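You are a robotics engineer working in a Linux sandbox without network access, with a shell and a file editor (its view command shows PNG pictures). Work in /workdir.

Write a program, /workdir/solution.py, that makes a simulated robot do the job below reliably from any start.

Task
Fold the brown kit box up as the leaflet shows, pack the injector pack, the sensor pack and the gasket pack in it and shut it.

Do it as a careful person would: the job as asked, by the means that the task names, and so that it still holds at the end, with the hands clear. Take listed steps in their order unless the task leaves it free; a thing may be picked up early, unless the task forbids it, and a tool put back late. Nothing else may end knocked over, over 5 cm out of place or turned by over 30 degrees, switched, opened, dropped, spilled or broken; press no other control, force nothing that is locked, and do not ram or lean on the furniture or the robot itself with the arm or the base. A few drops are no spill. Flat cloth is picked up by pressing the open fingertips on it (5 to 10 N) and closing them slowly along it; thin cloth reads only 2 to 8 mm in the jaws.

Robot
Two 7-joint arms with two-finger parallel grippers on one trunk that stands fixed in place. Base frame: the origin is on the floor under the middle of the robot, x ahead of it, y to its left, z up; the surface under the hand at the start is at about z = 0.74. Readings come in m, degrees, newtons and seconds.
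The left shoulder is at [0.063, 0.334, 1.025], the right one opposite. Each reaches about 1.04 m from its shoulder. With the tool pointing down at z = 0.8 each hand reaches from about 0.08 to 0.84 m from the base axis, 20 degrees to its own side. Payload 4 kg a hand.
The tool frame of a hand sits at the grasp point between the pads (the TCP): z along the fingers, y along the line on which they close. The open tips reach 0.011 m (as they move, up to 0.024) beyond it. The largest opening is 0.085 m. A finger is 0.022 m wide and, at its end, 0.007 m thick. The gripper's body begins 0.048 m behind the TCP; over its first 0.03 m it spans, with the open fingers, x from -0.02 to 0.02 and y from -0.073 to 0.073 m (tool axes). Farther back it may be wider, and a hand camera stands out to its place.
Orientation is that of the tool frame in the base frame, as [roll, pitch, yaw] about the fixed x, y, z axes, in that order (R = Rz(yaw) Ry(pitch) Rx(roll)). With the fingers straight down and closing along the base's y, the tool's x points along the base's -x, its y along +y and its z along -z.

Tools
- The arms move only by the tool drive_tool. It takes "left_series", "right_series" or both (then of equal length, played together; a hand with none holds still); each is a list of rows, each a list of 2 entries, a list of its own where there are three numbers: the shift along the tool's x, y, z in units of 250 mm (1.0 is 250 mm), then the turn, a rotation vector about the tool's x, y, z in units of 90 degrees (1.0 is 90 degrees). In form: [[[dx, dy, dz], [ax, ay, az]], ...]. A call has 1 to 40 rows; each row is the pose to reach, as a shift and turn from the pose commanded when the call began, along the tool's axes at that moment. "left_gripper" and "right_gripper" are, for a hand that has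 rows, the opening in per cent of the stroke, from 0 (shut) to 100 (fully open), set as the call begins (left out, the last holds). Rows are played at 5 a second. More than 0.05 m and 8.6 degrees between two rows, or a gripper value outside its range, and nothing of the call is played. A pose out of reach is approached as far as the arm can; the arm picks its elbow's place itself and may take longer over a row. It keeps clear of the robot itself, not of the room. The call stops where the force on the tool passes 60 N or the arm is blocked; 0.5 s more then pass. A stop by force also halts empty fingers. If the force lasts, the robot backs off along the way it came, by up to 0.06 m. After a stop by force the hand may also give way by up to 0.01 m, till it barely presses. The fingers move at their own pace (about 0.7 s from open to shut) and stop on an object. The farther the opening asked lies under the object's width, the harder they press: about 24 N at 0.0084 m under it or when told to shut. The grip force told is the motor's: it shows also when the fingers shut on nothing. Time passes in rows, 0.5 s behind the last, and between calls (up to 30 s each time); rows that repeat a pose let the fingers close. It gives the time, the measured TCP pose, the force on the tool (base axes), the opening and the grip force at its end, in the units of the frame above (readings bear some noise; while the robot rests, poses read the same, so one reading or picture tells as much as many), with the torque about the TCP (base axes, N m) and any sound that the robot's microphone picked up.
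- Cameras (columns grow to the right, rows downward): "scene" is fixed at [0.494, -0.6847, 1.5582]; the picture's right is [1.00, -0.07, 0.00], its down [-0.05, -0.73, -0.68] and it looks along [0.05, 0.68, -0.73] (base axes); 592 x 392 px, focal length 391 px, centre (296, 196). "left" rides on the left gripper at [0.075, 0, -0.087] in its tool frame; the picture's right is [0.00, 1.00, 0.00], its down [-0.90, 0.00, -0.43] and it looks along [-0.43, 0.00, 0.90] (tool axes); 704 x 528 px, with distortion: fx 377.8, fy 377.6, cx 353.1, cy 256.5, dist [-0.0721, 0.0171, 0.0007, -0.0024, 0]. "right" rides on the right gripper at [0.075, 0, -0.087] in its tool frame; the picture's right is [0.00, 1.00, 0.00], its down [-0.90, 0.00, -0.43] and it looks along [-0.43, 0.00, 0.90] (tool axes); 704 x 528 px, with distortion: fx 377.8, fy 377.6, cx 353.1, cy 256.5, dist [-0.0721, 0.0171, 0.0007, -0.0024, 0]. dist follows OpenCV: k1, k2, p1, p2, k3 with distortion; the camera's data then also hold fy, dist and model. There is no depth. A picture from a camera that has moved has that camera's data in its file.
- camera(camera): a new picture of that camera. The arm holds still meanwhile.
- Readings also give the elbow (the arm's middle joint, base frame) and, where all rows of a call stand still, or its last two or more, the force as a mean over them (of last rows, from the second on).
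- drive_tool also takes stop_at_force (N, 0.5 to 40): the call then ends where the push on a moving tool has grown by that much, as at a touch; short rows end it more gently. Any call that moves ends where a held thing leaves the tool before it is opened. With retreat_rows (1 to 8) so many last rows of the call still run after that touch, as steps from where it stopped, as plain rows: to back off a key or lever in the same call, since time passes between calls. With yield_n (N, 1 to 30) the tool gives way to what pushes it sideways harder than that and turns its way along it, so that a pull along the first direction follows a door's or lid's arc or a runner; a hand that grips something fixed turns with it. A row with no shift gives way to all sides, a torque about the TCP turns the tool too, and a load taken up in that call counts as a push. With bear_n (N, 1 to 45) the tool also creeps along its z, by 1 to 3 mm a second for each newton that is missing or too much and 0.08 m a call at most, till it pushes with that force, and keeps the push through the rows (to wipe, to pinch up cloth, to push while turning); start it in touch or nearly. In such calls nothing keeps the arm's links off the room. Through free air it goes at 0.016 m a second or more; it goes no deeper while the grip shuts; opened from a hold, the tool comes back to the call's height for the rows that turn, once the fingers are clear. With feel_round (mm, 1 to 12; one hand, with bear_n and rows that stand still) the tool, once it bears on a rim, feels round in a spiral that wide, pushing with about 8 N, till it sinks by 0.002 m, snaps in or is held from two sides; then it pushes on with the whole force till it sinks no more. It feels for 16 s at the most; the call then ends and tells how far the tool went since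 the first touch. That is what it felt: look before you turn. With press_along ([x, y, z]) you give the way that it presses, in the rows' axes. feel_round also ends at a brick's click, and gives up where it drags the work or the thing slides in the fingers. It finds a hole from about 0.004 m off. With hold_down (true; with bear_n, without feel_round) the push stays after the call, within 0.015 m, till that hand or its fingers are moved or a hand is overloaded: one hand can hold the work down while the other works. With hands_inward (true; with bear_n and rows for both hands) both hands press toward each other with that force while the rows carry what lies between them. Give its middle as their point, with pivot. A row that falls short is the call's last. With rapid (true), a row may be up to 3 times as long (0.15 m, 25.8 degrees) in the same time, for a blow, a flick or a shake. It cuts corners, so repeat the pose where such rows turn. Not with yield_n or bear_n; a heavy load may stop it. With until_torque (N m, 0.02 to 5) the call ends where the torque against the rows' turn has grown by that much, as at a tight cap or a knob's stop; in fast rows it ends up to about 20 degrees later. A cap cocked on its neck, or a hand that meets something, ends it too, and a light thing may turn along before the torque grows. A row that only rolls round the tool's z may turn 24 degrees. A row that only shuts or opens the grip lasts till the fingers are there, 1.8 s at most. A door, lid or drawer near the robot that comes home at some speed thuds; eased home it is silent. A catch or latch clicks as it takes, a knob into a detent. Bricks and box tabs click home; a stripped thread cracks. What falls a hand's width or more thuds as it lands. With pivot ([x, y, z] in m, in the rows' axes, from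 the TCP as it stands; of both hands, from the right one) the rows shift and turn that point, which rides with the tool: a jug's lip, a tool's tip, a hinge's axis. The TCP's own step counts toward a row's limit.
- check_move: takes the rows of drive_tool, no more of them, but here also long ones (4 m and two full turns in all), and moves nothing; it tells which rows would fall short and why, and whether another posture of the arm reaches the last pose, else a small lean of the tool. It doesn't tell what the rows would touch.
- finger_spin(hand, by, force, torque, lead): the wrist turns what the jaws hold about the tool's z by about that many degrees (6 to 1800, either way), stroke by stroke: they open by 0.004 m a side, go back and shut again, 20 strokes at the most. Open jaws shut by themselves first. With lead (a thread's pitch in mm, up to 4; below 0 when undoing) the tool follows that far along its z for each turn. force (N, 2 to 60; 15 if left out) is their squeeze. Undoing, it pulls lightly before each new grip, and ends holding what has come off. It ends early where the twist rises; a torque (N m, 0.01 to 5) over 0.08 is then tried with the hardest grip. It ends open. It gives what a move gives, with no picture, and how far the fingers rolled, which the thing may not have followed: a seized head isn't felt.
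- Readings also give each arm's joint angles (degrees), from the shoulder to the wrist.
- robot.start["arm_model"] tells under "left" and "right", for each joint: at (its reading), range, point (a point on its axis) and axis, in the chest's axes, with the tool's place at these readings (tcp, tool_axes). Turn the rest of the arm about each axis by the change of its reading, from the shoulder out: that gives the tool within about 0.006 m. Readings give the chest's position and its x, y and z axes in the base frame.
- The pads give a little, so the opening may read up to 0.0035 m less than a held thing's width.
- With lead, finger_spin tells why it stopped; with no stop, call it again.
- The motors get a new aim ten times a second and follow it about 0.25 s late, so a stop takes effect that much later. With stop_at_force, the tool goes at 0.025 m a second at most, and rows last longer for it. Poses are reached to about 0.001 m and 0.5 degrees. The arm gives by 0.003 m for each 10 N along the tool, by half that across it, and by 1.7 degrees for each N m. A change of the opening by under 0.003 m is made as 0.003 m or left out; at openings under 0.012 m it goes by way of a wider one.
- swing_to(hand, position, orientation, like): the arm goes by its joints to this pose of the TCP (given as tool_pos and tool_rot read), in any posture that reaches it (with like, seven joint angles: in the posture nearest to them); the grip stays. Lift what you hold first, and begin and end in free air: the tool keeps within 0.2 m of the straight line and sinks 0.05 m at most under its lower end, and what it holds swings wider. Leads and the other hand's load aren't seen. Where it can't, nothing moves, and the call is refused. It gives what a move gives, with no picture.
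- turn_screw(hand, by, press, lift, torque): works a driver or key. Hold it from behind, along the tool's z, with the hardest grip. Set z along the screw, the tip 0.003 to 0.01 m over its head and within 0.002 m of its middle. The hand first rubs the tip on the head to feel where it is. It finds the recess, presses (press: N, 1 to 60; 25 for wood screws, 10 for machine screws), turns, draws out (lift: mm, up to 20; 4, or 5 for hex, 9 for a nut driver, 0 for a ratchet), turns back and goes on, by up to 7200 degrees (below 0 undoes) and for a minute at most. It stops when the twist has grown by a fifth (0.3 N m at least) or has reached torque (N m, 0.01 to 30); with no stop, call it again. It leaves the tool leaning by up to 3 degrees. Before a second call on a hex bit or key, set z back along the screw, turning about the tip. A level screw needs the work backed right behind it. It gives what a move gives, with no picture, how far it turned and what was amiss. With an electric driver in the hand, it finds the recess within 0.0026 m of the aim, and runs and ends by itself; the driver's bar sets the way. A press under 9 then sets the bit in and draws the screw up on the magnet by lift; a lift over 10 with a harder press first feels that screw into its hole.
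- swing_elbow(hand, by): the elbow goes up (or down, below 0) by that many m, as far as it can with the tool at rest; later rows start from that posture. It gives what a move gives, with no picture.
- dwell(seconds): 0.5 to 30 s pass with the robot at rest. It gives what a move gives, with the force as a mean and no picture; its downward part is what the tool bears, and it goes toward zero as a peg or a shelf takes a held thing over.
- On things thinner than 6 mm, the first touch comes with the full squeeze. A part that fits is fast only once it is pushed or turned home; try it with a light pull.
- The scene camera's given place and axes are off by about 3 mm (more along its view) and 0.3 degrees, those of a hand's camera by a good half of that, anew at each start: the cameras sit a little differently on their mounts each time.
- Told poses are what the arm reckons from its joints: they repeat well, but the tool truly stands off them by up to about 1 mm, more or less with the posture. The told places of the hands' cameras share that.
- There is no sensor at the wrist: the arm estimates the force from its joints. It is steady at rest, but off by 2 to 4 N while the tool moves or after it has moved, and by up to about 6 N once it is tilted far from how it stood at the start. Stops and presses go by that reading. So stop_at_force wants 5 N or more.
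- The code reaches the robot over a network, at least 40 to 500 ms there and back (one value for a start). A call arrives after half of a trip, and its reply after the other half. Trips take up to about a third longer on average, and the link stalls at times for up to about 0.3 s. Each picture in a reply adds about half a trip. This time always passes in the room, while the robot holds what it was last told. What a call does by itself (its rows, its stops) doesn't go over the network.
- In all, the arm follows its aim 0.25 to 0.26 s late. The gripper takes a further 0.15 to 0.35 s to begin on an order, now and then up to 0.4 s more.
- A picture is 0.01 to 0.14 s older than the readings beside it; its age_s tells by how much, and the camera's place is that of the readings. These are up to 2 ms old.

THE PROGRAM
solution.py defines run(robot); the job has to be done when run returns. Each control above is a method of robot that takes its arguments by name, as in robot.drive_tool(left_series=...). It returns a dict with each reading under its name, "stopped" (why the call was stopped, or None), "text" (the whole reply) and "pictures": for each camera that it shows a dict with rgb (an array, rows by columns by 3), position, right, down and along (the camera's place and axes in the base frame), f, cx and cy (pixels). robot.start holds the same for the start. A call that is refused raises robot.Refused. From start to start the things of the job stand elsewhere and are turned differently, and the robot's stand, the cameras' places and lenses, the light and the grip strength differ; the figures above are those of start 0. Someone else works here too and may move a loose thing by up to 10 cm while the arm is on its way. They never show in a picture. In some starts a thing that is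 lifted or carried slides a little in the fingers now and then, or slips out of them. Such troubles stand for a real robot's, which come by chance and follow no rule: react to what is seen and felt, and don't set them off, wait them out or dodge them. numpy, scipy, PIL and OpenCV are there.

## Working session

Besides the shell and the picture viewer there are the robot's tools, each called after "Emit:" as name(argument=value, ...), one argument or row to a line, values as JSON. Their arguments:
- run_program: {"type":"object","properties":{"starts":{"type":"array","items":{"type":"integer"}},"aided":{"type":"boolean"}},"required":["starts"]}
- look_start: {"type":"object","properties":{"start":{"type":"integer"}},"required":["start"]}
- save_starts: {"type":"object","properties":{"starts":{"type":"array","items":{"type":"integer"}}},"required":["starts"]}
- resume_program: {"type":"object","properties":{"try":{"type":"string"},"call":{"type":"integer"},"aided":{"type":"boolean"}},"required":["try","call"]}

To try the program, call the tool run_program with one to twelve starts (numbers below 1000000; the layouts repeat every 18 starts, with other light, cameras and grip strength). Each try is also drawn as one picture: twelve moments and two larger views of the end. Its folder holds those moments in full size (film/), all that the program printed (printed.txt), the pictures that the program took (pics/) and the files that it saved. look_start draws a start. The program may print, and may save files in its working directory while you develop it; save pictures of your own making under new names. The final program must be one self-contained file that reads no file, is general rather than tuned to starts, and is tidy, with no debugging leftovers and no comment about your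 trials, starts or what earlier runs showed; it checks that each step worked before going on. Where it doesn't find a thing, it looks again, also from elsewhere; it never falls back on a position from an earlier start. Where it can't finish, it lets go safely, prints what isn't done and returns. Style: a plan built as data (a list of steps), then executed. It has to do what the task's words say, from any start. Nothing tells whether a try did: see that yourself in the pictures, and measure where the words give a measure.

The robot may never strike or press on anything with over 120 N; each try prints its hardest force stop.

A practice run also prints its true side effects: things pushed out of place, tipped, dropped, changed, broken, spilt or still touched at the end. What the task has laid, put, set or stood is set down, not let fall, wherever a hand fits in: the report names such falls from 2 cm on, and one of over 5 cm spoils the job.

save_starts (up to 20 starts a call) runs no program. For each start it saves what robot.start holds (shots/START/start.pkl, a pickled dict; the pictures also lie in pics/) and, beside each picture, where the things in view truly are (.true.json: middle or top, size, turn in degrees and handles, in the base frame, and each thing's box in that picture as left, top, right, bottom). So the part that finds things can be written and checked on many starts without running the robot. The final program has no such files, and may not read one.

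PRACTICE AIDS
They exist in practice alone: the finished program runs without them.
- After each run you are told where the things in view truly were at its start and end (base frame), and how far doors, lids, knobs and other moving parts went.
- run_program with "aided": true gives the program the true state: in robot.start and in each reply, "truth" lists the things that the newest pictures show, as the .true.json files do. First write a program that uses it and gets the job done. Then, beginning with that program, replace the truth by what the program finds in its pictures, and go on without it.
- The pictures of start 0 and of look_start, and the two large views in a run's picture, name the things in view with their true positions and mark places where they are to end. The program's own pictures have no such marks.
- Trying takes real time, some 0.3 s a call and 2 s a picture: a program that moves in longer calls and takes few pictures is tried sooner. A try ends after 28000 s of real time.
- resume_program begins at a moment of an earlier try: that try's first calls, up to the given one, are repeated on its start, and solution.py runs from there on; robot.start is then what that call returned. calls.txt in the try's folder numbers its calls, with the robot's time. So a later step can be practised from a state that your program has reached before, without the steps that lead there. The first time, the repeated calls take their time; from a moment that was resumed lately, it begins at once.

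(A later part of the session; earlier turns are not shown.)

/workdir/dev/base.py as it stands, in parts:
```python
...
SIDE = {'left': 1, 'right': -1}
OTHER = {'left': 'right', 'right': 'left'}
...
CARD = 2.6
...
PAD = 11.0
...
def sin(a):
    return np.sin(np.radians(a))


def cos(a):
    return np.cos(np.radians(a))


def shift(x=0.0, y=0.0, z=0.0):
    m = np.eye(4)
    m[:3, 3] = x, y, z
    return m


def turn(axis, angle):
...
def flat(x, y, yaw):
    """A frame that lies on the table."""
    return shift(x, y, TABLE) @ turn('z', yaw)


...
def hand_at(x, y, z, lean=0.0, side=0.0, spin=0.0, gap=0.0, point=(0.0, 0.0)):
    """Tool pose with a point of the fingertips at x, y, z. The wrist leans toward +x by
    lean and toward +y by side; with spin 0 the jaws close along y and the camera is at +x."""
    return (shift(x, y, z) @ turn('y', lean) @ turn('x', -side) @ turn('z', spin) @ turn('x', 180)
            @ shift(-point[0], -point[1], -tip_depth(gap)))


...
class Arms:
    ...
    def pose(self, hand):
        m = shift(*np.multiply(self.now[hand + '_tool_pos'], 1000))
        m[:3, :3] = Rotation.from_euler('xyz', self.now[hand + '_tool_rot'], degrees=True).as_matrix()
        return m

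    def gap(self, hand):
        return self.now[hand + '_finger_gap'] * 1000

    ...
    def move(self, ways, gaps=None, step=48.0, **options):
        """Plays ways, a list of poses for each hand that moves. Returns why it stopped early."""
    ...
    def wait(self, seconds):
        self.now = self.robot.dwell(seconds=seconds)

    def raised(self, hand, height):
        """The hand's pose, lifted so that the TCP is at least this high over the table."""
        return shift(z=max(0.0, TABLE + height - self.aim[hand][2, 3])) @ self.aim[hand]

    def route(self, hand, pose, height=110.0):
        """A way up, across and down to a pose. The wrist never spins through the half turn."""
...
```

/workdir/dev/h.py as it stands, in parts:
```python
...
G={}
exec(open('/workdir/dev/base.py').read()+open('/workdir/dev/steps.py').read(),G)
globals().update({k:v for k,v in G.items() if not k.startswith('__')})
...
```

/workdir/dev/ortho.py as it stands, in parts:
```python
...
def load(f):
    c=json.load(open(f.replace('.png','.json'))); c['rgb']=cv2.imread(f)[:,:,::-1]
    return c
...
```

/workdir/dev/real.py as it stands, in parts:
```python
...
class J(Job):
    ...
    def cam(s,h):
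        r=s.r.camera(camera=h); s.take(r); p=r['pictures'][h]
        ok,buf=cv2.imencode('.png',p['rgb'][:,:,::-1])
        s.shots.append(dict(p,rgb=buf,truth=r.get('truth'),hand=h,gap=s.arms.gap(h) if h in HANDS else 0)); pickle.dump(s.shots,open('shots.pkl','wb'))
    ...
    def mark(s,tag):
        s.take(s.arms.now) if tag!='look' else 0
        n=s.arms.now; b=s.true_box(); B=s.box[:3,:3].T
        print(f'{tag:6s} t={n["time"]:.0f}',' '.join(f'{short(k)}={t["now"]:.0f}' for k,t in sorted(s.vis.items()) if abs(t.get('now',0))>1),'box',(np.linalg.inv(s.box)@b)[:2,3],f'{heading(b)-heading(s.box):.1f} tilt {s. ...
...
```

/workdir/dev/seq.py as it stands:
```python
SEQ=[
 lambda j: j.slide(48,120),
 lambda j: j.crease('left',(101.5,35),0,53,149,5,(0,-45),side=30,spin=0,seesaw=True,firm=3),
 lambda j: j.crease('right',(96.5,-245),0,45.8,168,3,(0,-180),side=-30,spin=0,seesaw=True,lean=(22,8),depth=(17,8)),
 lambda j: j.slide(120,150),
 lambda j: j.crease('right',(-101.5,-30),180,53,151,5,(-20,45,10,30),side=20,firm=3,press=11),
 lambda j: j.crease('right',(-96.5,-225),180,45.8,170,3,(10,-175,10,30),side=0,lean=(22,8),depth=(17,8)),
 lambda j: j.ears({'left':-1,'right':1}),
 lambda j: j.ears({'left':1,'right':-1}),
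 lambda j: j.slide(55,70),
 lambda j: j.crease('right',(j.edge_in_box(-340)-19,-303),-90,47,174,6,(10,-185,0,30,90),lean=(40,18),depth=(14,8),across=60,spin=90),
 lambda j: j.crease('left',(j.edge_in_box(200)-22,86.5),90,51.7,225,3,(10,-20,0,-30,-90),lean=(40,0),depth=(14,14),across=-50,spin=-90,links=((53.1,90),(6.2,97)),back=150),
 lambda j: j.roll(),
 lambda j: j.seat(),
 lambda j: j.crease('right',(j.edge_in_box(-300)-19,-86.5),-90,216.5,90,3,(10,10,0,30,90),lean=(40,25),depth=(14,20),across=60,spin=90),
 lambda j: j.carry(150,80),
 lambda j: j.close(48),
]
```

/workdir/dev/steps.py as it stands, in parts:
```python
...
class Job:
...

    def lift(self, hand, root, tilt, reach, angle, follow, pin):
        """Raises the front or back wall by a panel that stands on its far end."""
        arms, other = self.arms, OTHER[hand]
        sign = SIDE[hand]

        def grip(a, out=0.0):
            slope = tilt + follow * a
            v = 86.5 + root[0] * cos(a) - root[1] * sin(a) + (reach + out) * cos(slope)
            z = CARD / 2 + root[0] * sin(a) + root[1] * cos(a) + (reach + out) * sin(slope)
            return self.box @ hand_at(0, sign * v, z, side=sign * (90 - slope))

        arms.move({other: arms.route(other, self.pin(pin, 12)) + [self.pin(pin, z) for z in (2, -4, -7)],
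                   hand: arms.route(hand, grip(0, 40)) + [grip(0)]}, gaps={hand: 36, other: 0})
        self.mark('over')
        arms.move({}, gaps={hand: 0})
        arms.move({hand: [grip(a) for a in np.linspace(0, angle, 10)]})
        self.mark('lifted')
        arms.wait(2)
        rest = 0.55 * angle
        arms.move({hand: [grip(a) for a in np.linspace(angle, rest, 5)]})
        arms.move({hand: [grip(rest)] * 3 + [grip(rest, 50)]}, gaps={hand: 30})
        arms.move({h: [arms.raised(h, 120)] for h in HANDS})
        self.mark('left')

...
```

Emit:
resume_program(
  try="028_start10",
  call=124,
  aided=true,
)

```text
start 10: the program ran to its end; ended at 345 s after 16 calls; force stops 0; side effects: none; picture: runs/029_start10/film.png
truly, at the start (base frame, m): brown kit box middle [0.569, 0.06, 0.741], turned -177.0 degrees; injector pack middle [0.703, 0.377, 0.753], turned 29.0 degrees; brown kit box inside top [0.569, 0.058, 0.743], turned -177.0 degrees; sensor pack middle [0.554, 0.41, 0.753], turned -2.0 degrees; gasket pack middle [0.678, -0.412, 0.75], turned -141.0 degrees; brown kit box inner wall middle [0.56, 0.232, 0.741], turned to -0.0 degrees (shut 90.0, open 0.0); brown kit box wall top middle [0.562, 0.203, 0.741], turned to -0.0 degrees (shut 90.0, open 0.0); brown kit box front wall middle [0.563, 0.173, 0.741], turned to -0.0 degrees (shut 90.0, open 0.0); brown kit box right front ear middle [0.435, 0.166, 0.741], turned to -0.0 degrees (shut 90.0, open 0.0); brown kit box right lid wing middle [0.462, -0.17, 0.741], turned to 0.0 degrees (shut 90.0, open 0.0); brown kit box right back ear middle [0.446, -0.059, 0.741], turned to 0.0 degrees (shut 90.0, open 0.0); brown kit box left front ear middle [0.691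, 0.179, 0.741], turned to -0.0 degrees (shut 90.0, open 0.0); brown kit box lid middle [0.58, -0.161, 0.741], turned to 0.0 degrees (shut 90.0, open 0.0); brown kit box back wall middle [0.574, -0.053, 0.741], turned to -0.0 degrees (shut 90.0, open 0.0); brown kit box lid flap middle [0.585, -0.264, 0.741], turned to 0.0 degrees (shut 90.0, open 0.0); brown kit box right side middle [0.441, 0.054, 0.741], turned to 0.0 degrees (shut 90.0, open 0.0)
truly, at the end (base frame, m): brown kit box middle [0.501, 0.08, 0.741], turned 180.0 degrees; injector pack middle [0.703, 0.377, 0.753], turned 29.0 degrees; brown kit box inside top [0.501, 0.079, 0.743], turned 180.0 degrees; sensor pack middle [0.554, 0.41, 0.753], turned -2.0 degrees; gasket pack middle [0.678, -0.412, 0.75], turned -141.0 degrees; brown kit box lid flap middle [0.501, 0.031, 0.927], turned to 101.7 degrees (shut 90.0, open 0.0); brown kit box lid middle [0.501, -0.013, 0.861], turned to 56.2 degrees (shut 90.0, open 0.0); brown kit box left lid wing middle [0.596, 0.007, 0.858], turned to 96.0 degrees (shut 90.0, open 0.0); brown kit box right lid wing middle [0.405, 0.008, 0.858], turned to 93.2 degrees (shut 90.0, open 0.0); brown kit box wall top middle [0.502, 0.164, 0.795], turned to 90.3 degrees (shut 90.0, open 0.0); brown kit box front wall middle [0.502, 0.167, 0.768], turned to 89.5 degrees (shut 90.0, open 0.0); brown kit box inner wall middle [0.501, 0.16, 0.768], turned to 89.0 degrees (shut 90.0, open 0.0); brown kit box left front ear middle [0.574, 0.163, 0.768], turned to 89.6 degrees (shut 90.0, open 0.0); brown kit box back wall middle [0.501, -0.023, 0.763], turned to 52.1 degrees (shut 90.0, open 0.0); brown kit box left back ear middle [0.573, -0.004, 0.768], turned to 87.4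 degrees (shut 90.0, open 0.0); brown kit box left side middle [0.603, 0.08, 0.768], turned to 89.9 degrees (shut 90.0, open 0.0)
truly, parts that move: brown kit box inner wall turns from 90 (shut) to 0 (open) degrees: -0 at the start, -0 to 107.3 on the way, 89 at the end; brown kit box wall top turns from 90 (shut) to 0 (open) degrees: -0 at the start, -0 to 98.4 on the way, 90.3 at the end; brown kit box front wall turns from 90 (shut) to 0 (open) degrees: -0 at the start, -0 to 90.6 on the way, 89.5 at the end; brown kit box right front ear turns from 90 (shut) to 0 (open) degrees: -0 at the start, -0 to 92.2 on the way, 89.6 at the end; brown kit box right lid wing turns from 90 (shut) to 0 (open) degrees: 0 at the start, 0 to 93.4 on the way, 93.2 at the end; brown kit box right back ear turns from 90 (shut) to 0 (open) degrees: 0 at the start, 0 to 87.1 on the way, 87 at the end; brown kit box left front ear turns from 90 (shut) to 0 (open) degrees: -0 at the start, -0 to 92.2 on the way, 89.6 at the end; brown kit box lid turns from 90 (shut) to 0 (open) degrees: 0 at the start, -1.2 to 92.3 on the way, 56.2 at the end
set    t=317 FW=90 IW=89 LFE=90 LLW=96 LS=90 L=-1 LF=102 RFE=90 RLW=93 RS=90 WT=90 box [0. 0.] -0.3 tilt 0 l[0 2 0] r[ 0  1 -1]
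back   t=320 FW=90 IW=89 LFE=90 LLW=96 LS=90 L=7 LF=102 RFE=90 RLW=93 RS=90 WT=90 box [0. 0.] -0.3 tilt 1 l[0 3 0] r[-1 -1 -2]
lid    t=323 FW=90 IW=89 LFE=90 LLW=96 LS=90 L=49 LF=102 RFE=90 RLW=93 RS=90 WT=90 box [0. 0.] -0.3 tilt 0 l[0 3 0] r[0 0 1]
lid    t=324 FW=90 IW=89 LFE=90 LLW=96 LS=90 L=65 LF=102 RFE=90 RLW=93 RS=90 WT=90 box [0. 0.] -0.3 tilt 0 l[0 3 0] r[2 0 2]
lid    t=325 FW=90 IW=89 LFE=90 LLW=96 LS=90 L=76 LF=102 RFE=90 RLW=93 RS=90 WT=90 box [0. 0.] -0.3 tilt 0 l[0 3 0] r[1 0 0]
lid    t=326 FW=90 IW=89 LFE=90 LLW=96 LS=90 L=86 LF=102 RFE=90 RLW=93 RS=90 WT=90 box [0. 0.] -0.3 tilt 0 l[0 2 0] r[0 0 2]
lid    t=327 FW=90 IW=89 LFE=90 LLW=96 LS=90 L=92 LF=102 RFE=90 RLW=93 RS=90 WT=90 box [0. 0.] -0.3 tilt 0 l[0 2 0] r[0 0 4]
lid    t=328 FW=90 IW=89 LFE=90 LLW=96 LS=90 L=92 LF=102 RFE=90 RLW=93 RS=90 WT=90 box [0. 0.] -0.3 tilt 0 l[0 2 0] r[-1 -3 12]
lid    t=329 FW=90 IW=89 LFE=90 LLW=96 LS=90 L=92 LF=102 RFE=90 RLW=93 RS=90 WT=90 box [0. 0.] -0.3 tilt 0 l[0 3 0] r[-4 -4 19]
left   t=335 FW=90 IW=89 LFE=90 LLW=96 LS=90 L=67 LF=102 RFE=90 RLW=93 RS=90 WT=90 box [ 0. -1.] -0.3 tilt 0
wait   t=341 FW=90 IW=89 LFE=90 LLW=96 LS=90 L=67 LF=102 RFE=90 RLW=93 RS=90 WT=90 box [ 0. -1.] -0.3 tilt 0 l[-1  2 -1] r[-1  1  0]
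look   t=345 BW=52 FW=90 IW=89 LBE=87 LFE=90 LLW=96 L=56 LF=102 RFE=90 RLW=93 WT=90 box [ 0. -1.] 0.0 tilt 0
```

```bash
cd /workdir; cat runs/029_start10/printed.txt | sed 's/FW=90 IW=[0-9]* //;s/LFE=[0-9]* //;s/RFE=[0-9]* //' | head -48
```

```text
set    t=317 LLW=96 LS=90 L=-1 LF=102 RLW=93 RS=90 WT=90 box [0. 0.] -0.3 tilt 0 l[0 2 0] r[ 0  1 -1]
back   t=320 LLW=96 LS=90 L=7 LF=102 RLW=93 RS=90 WT=90 box [0. 0.] -0.3 tilt 1 l[0 3 0] r[-1 -1 -2]
lid    t=323 LLW=96 LS=90 L=49 LF=102 RLW=93 RS=90 WT=90 box [0. 0.] -0.3 tilt 0 l[0 3 0] r[0 0 1]
lid    t=324 LLW=96 LS=90 L=65 LF=102 RLW=93 RS=90 WT=90 box [0. 0.] -0.3 tilt 0 l[0 3 0] r[2 0 2]
lid    t=325 LLW=96 LS=90 L=76 LF=102 RLW=93 RS=90 WT=90 box [0. 0.] -0.3 tilt 0 l[0 3 0] r[1 0 0]
lid    t=326 LLW=96 LS=90 L=86 LF=102 RLW=93 RS=90 WT=90 box [0. 0.] -0.3 tilt 0 l[0 2 0] r[0 0 2]
lid    t=327 LLW=96 LS=90 L=92 LF=102 RLW=93 RS=90 WT=90 box [0. 0.] -0.3 tilt 0 l[0 2 0] r[0 0 4]
lid    t=328 LLW=96 LS=90 L=92 LF=102 RLW=93 RS=90 WT=90 box [0. 0.] -0.3 tilt 0 l[0 2 0] r[-1 -3 12]
lid    t=329 LLW=96 LS=90 L=92 LF=102 RLW=93 RS=90 WT=90 box [0. 0.] -0.3 tilt 0 l[0 3 0] r[-4 -4 19]
left   t=335 LLW=96 LS=90 L=67 LF=102 RLW=93 RS=90 WT=90 box [ 0. -1.] -0.3 tilt 0
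wait   t=341 LLW=96 LS=90 L=67 LF=102 RLW=93 RS=90 WT=90 box [ 0. -1.] -0.3 tilt 0 l[-1  2 -1] r[-1  1  0]
look   t=345 BW=52 LBE=87 LLW=96 L=56 LF=102 RLW=93 WT=90 box [ 0. -1.] 0.0 tilt 0
```

```bash
cd /workdir; sed -n 68,76p runs/019_start10/calls.txt | tr '\n' ';'; python3 - <<'EOF'
s=open('dev/steps.py').read()
a=s.index("    def lift(self")
s=s[:a]+'''    def pick(self, hand, place, size):
        arms = self.arms
        width = size[1]

        def grip(z):
            return place @ hand_at(0, 0, z, gap=width)

        low = max(7.0, size[2] - 17)
        arms.move({hand: arms.route(hand, grip(70), 200) + [grip(low)]}, gaps={hand: width + 22})
        arms.move({hand: [grip(low)] * 3}, gaps={hand: width - 6})
        self.mark('held'); print(arms.gap(hand), arms.now[hand + '_finger_force'])
        arms.move({hand: [grip(low + 20)]})
        arms.wait(1)
        self.mark('up'); print(arms.gap(hand), arms.now[hand + '_finger_force'], arms.now[hand + '_wrist_force'])
        return low

    def put(self, hand, spot, size, low, height):
        arms = self.arms
        width = size[1]

        def grip(z):
            return self.box @ hand_at(*spot, CARD + low + z, gap=width)

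        arms.move({hand: arms.route(hand, grip(66), height) + [grip(8), grip(0)]})
        self.mark('down')
        arms.move({hand: [grip(0)] * 3 + [grip(10), grip(80)]}, gaps={hand: width + 7})
        self.mark('left')

    def firm(self, poses, rounds=2):
        """Corrects the hands' aims by what the arms give under load."""
        arms = self.arms
        for _ in range(rounds):
            lags = {h: p[:3, 3] - arms.pose(h)[:3, 3] for h, p in poses.items()}
            print('lags', lags)
            if max(map(np.linalg.norm, lags.values())) > 1.2:
                arms.move({h: [shift(*lag) @ arms.aim[h]] for h, lag in lags.items()})

    def lid_finger(self, back, lid, off=0.0, inward=0.0):
        a = back + lid
        lean = np.interp(a, (40, 90, 180), (45, 35, 20))
        slope = max(a, 90 - lean)
        deep = np.interp(a, (60, 150), (20, 40))
        v = 86.5 + 53.2 * cos(back) + 164.6 * cos(a) + CARD / 2 * sin(a) - deep * cos(slope) + off * sin(slope) - inward
        z = CARD / 2 + 53.2 * sin(back) + 164.6 * sin(a) - CARD / 2 * cos(a) - deep * sin(slope) - off * cos(slope)
        return self.box @ turn('z', -90) @ hand_at(v, -20, z, lean, point=(-PAD, 0))

    def flap_finger(self, rise, flap, off=0.0, lever=27):
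        """The left fingertips on the tuck flap, with the lid this many degrees above level."""
        slope = rise - flap
        v = -86.5 + 163.3 * cos(rise) + lever * cos(slope) - (CARD / 2 + off) * sin(slope)
        z = 54.5 + 163.3 * sin(rise) + lever * sin(slope) + (CARD / 2 + off) * cos(slope)
        return self.box @ turn('z', 90) @ hand_at(v, 0, z, 25, point=(-PAD, 0))

    def wall_finger(self, sign, off, z):
        """Fingertips against the outside of the front (1) or back (-1) wall."""
        return self.box @ turn('z', 90 * sign) @ hand_at(87.8 + off, 0, z, 30, point=(-PAD, 0))

    def close(self, start=15, rise=27, rest=60, tuck=106):
        arms = self.arms
        lid, flap, wall = self.lid_finger, self.flap_finger, self.wall_finger
        arms.move({'left': arms.route('left', wall(1, 10, 26)) + [wall(1, 0.5, 26)],
                   'right': arms.route('right', lid(start, 0, 0, -40), 200)}, gaps={'left': 0, 'right': 0})
        self.mark('set')
        arms.move({'right': [lid(start, 0)] + [lid(a, 0) for a in np.linspace(start, 90, 14)] + [lid(90, a) for a in np.linspace(0, 90 - rise, 12)]})
        self.mark('lid')
        arms.move({'left': [wall(1, 45, 26), shift(z=70) @ wall(1, 45, 26), flap(rise, rest, 25), flap(rise, rest, 8), flap(rise, rest, -4)]})
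        self.mark('flap')
        arms.move({'right': [lid(90, 90 - rise, 25), wall(-1, 25, 110), wall(-1, 15, 42), wall(-1, 2, 42)]})
        self.mark('back')
        steps = np.linspace(0, 1, 7)
        arms.move({'left': [flap(rise - 2, rest + t * (tuck - rest), -4) for t in steps], 'right': [wall(-1, 2 - 6 * t, 42) for t in steps]})
        self.mark('push')
        self.firm({'left': flap(rise - 2, tuck), 'right': wall(-1, 0, 42)})
        self.mark('firm')
        lag = arms.aim['left'] @ np.linalg.inv(flap(rise - 2, tuck))
        arms.move({'left': [lag @ flap(a, tuck) for a in np.linspace(rise - 2, 13.5, 6)]})
        self.mark('in')
        arms.move({'left': [flap(13.5, tuck, 5), flap(13.5, tuck, 25)], 'right': [wall(-1, 0, 42)]})
        self.mark('off')

        def press(a, off=0.0):
            return self.box @ shift(0, -86.5, 54.5) @ turn('x', a) @ hand_at(0, 145, CARD / 2 + off, spin=90)

        arms.move({'left': [shift(z=60) @ arms.aim['left'], press(15, 25)] + [press(a) for a in np.linspace(15, -2, 7)]})
        self.mark('shut')
        arms.move({'left': [press(-2, -5)]})
        self.mark('shut')
        arms.wait(3)
        arms.move({'left': [press(0, 3), press(0, 80)], 'right': [wall(-1, 10, 42), wall(-1, 20, 130)]})
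        self.mark('left')
        arms.wait(15)
        self.mark('wait')
'''
open('dev/steps.py','w').write(s)
s=open('dev/seq.py').read()
s=s.replace("-90,47,174,6,(10,-185,0,30,90),lean=(40,18),depth=(14,8)","-90,47,108,3,(10,-185,0,30,90),lean=(40,25),depth=(14,11)")
s=s.replace(" lambda j: j.close(48),",""" lambda j: j.pack('left','injector pack',(90,40,27),(-22,-49.5),110),
 lambda j: j.pack('left','sensor pack',(65,48,26),(-42,17),110),
 lambda j: j.pack('right','gasket pack',(75,52,20),(44,8),210),
 lambda j: j.close(),""")
open('dev/seq.py','w').write(s)
s=open('dev/real.py').read()
s+='''    def pack(s,h,name,size,spot,height):
        t=s.T[name]; print(t); c=np.array(t['centre'])*1000
        p=flat(c[0],c[1],(t['yaw']+90)%180-90)
        s.arms.move({h:s.arms.route(h,p@hand_at(-20,0,130),200),OTHER[h]:[s.arms.raised(OTHER[h],220),s.box@hand_at(0,-SIDE[h]*330,230)]},gaps={h:85}); s.cam(h)
        t=s.T[name]; c=np.array(t['centre'])*1000; p=flat(c[0],c[1],(t['yaw']+90)%180-90)
        low=s.pick(h,p,size); s.cam(h); s.put(h,spot,size,low,height); s.cam(h)
        t=s.T[name]; print((np.linalg.inv(s.box)@np.r_[np.array(t['centre'])*1000,1])[:3],t['yaw'])
'''
open('dev/real.py','w').write(s)
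EOF
python3 - <<'EOF'
import json,glob
for i in range(18):
    T={}
    for f in glob.glob(f'/workdir/shots/{i}/pics/*.true.json'):
        d=json.load(open(f)); d=d if isinstance(d,list) else d.get('things',d)
        for t in d: T[t['name']]=t
    print(i,*[f"{k.split()[0][:3]} ({T[k]['centre'][0]*1000:.0f},{T[k]['centre'][1]*1000:.0f},{T[k]['yaw']:.0f})" if k in T else '-' for k in ('brown kit box','injector pack','sensor pack','gasket pack')], T.get('injector pack',{}).get('size'),T.get('brown kit box',{}).get('centre',[0,0,0])[2])
print(T['injector pack'],T['brown kit box inside'])
EOF
```

```text
68 176.2 s drive_tool;69 176.3 s camera;70 176.5 s camera;71 179.8 s drive_tool;72 183.0 s drive_tool;73 185.2 s drive_tool;74 185.3 s camera;75 185.5 s camera;76 191.0 s drive_tool;0 bro (599,87,169) inj (742,354,3) sen (564,455,111) gas (533,-337,-41) [0.09, 0.04, 0.027] 0.741
1 bro (553,173,179) inj (643,427,21) sen (450,482,43) gas (441,-297,-51) [0.09, 0.04, 0.027] 0.741
2 bro (482,-12,172) inj (635,380,-179) sen (482,262,-149) gas (682,-446,-115) [0.09, 0.04, 0.027] 0.741
3 bro (572,78,178) inj (804,256,174) sen (506,350,143) gas (504,-470,150) [0.09, 0.04, 0.027] 0.741
4 bro (490,54,-171) inj (664,347,-114) sen (432,339,-147) gas (506,-424,-170) [0.09, 0.04, 0.027] 0.741
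5 bro (507,190,157) inj (786,464,29) sen (483,517,86) gas (550,-204,-3) [0.09, 0.04, 0.027] 0.741
6 bro (467,52,167) inj (553,497,-61) sen (495,363,-49) gas (685,-358,-87) [0.09, 0.04, 0.027] 0.741
7 bro (652,139,155) inj (673,398,2) sen (688,514,125) gas (678,-451,-79) [0.09, 0.04, 0.027] 0.741
8 bro (655,26,168) inj (696,293,118) sen (503,254,41) gas (591,-417,-17) [0.09, 0.04, 0.027] 0.741
9 bro (568,148,172) inj (761,376,131) sen (475,437,146) gas (579,-333,-49) [0.09, 0.04, 0.027] 0.741
10 bro (569,60,-177) inj (703,377,29) sen (554,410,-2) gas (678,-412,-141) [0.09, 0.04, 0.027] 0.741
11 bro (519,151,-173) inj (556,439,79) sen (426,406,67) gas (546,-255,21) [0.09, 0.04, 0.027] 0.741
12 bro (624,131,176) inj (844,421,-167) sen (659,431,-175) gas (825,-277,-11) [0.09, 0.04, 0.027] 0.741
13 bro (514,23,-180) inj (642,372,-21) sen (492,326,121) gas (668,-435,-153) [0.09, 0.04, 0.027] 0.741
14 bro (514,23,163) inj (661,278,102) sen (422,330,-122) gas (623,-529,-31) [0.09, 0.04, 0.027] 0.741
15 bro (594,-7,170) inj (678,300,11) sen (579,276,84) gas (762,-393,130) [0.09, 0.04, 0.027] 0.741
16 bro (621,118,161) inj (747,383,-87) sen (535,399,-93) gas (649,-419,96) [0.09, 0.04, 0.027] 0.741
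17 bro (584,78,174) inj (758,408,119) sen (477,366,114) gas (516,-369,131) [0.09, 0.04, 0.027] 0.741
{'name': 'injector pack', 'centre': [0.758, 0.408, 0.753], 'size': [0.09, 0.04, 0.027], 'yaw': 119.0, 'tilt': 0, 'foot_top_z': [0.74, 0.767], 'box': [393, 326, 482, 395]} {'name': 'brown kit box inside', 'top': [0.584, 0.076, 0.743], 'size': [0.176, 0.136], 'yaw': 174.0}
```

```bash
cd /workdir; ls; ls runs | tail -5; wc -l dev/*.py; cat dev/base.py
```

```text
dev
pics
runs
shots
solution.py
start0
025_start10
026_start10
027_start10
028_start10
029_start10
  159 dev/base.py
   29 dev/geo.py
    8 dev/grid.py
   32 dev/h.py
   31 dev/kin.py
   24 dev/lib0.py
   83 dev/lib1.py
   18 dev/ortho.py
   48 dev/real.py
   21 dev/seq.py
  217 dev/sim.py
  294 dev/steps.py
  964 total
import re

import cv2
import numpy as np
from scipy.spatial.transform import Rotation

HANDS = ('left', 'right')
SIDE = {'left': 1, 'right': -1}
OTHER = {'left': 'right', 'right': 'left'}
TABLE = 740.0
CARD = 2.6
TIP = 23.6
PAD = 11.0


# ---------------------------------------------------------------- frames (mm, degrees)

def sin(a):
    return np.sin(np.radians(a))


def cos(a):
    return np.cos(np.radians(a))


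def shift(x=0.0, y=0.0, z=0.0):
    m = np.eye(4)
    m[:3, 3] = x, y, z
    return m


def turn(axis, angle):
    i, j = {'x': (1, 2), 'y': (2, 0), 'z': (0, 1)}[axis]
    m = np.eye(4)
    m[i, i] = m[j, j] = cos(angle)
    m[j, i] = sin(angle)
    m[i, j] = -m[j, i]
    return m


def flat(x, y, yaw):
    """A frame that lies on the table."""
    return shift(x, y, TABLE) @ turn('z', yaw)


def heading(frame):
    return np.degrees(np.arctan2(frame[1, 0], frame[0, 0]))


def tip_depth(gap):
    """How far the fingertips stand beyond the TCP at this opening."""
    return np.sqrt(57.5 ** 2 - (gap / 2 - 5.6) ** 2) - 33.6


def hand_at(x, y, z, lean=0.0, side=0.0, spin=0.0, gap=0.0, point=(0.0, 0.0)):
    """Tool pose with a point of the fingertips at x, y, z. The wrist leans toward +x by
    lean and toward +y by side; with spin 0 the jaws close along y and the camera is at +x."""
    return (shift(x, y, z) @ turn('y', lean) @ turn('x', -side) @ turn('z', spin) @ turn('x', 180)
            @ shift(-point[0], -point[1], -tip_depth(gap)))


def between(a, b, t):
    m = np.eye(4)
    spin = Rotation.from_matrix(a[:3, :3].T @ b[:3, :3]).as_rotvec()
    m[:3, :3] = a[:3, :3] @ Rotation.from_rotvec(spin * t).as_matrix()
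    m[:3, 3] = a[:3, 3] + (b[:3, 3] - a[:3, 3]) * t
    return m


def apart(a, b):
    """Distance and angle between two poses."""
    return (np.linalg.norm(a[:3, 3] - b[:3, 3]),
            np.degrees(Rotation.from_matrix(a[:3, :3].T @ b[:3, :3]).magnitude()))


class Failed(Exception):
    pass


# ---------------------------------------------------------------- arms

class Arms:
    """Moves the hands through poses given in the base frame."""

    def __init__(self, robot):
        self.robot = robot
        self.now = robot.start
        self.aim = {h: self.pose(h) for h in HANDS}

    def pose(self, hand):
        m = shift(*np.multiply(self.now[hand + '_tool_pos'], 1000))
        m[:3, :3] = Rotation.from_euler('xyz', self.now[hand + '_tool_rot'], degrees=True).as_matrix()
        return m

    def gap(self, hand):
        return self.now[hand + '_finger_gap'] * 1000

    def rows(self, hand, poses, step):
        out, last = [], self.aim[hand]
        for pose in poses:
            distance, angle = apart(last, pose)
            n = int(max(1, np.ceil(distance / step), np.ceil(angle / 8.4)))
            out += [between(last, pose, i / n) for i in range(1, n + 1)]
            last = pose
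        return out

    def move(self, ways, gaps=None, step=48.0, **options):
        """Plays ways, a list of poses for each hand that moves. Returns why it stopped early."""
        gaps = gaps or {}
        ways = {h: self.rows(h, ways.get(h, [self.aim[h]]), step) for h in {*ways, *gaps}}
        count = max(map(len, ways.values()))
        ways = {h: way + way[-1:] * (count - len(way)) for h, way in ways.items()}
        done = 0
        while done < count:
            call = {h + '_gripper': min(100.0, g / 0.85) for h, g in gaps.items()}
            gaps = {}
            for h, way in ways.items():
                local = np.linalg.inv(self.aim[h]) @ np.array(way[done:done + 40])
                call[h + '_series'] = [[list(m[:3, 3] / 250), list(Rotation.from_matrix(m[:3, :3]).as_rotvec() / (np.pi / 2))]
                                       for m in local]
            self.now = self.robot.drive_tool(**call, **options)
            self.note()
            if 'out of reach' in self.now['text']:
                self.aim = {h: self.pose(h) for h in HANDS}
                raise Failed('a pose was out of reach')
            if self.now['stopped']:
                self.aim = {h: self.pose(h) for h in HANDS}
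                if 'held thing' not in self.now['stopped']:
                    return self.now['stopped']
                done = min(count - 1, done + int(re.search(r'row (\d+)', self.now['text']).group(1)))
                ways = {h: way[:done] + self.rows(h, way[done:], step) for h, way in ways.items()}
                count = max(map(len, ways.values()))
                ways = {h: way + way[-1:] * (count - len(way)) for h, way in ways.items()}
                continue
            done = min(count, done + 40)
            self.aim.update({h: way[done - 1] for h, way in ways.items()})
        return None

    def note(self):
        pass

    def wait(self, seconds):
        self.now = self.robot.dwell(seconds=seconds)

    def raised(self, hand, height):
        """The hand's pose, lifted so that the TCP is at least this high over the table."""
        return shift(z=max(0.0, TABLE + height - self.aim[hand][2, 3])) @ self.aim[hand]

    def route(self, hand, pose, height=110.0):
        """A way up, across and down to a pose. The wrist never spins through the half turn."""
        start = self.raised(hand, height)
        end = shift(z=max(0.0, TABLE + height - pose[2, 3])) @ pose
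        way = [start]
        a, b = heading(start), heading(end)
        if abs(a - b) > 150:
            middle = hand_at(0, 0, 0, spin=(a + b) / 2)
            middle[:3, 3] = (start[:3, 3] + end[:3, 3]) / 2
            way.append(middle)
        return way + [end, pose]
```

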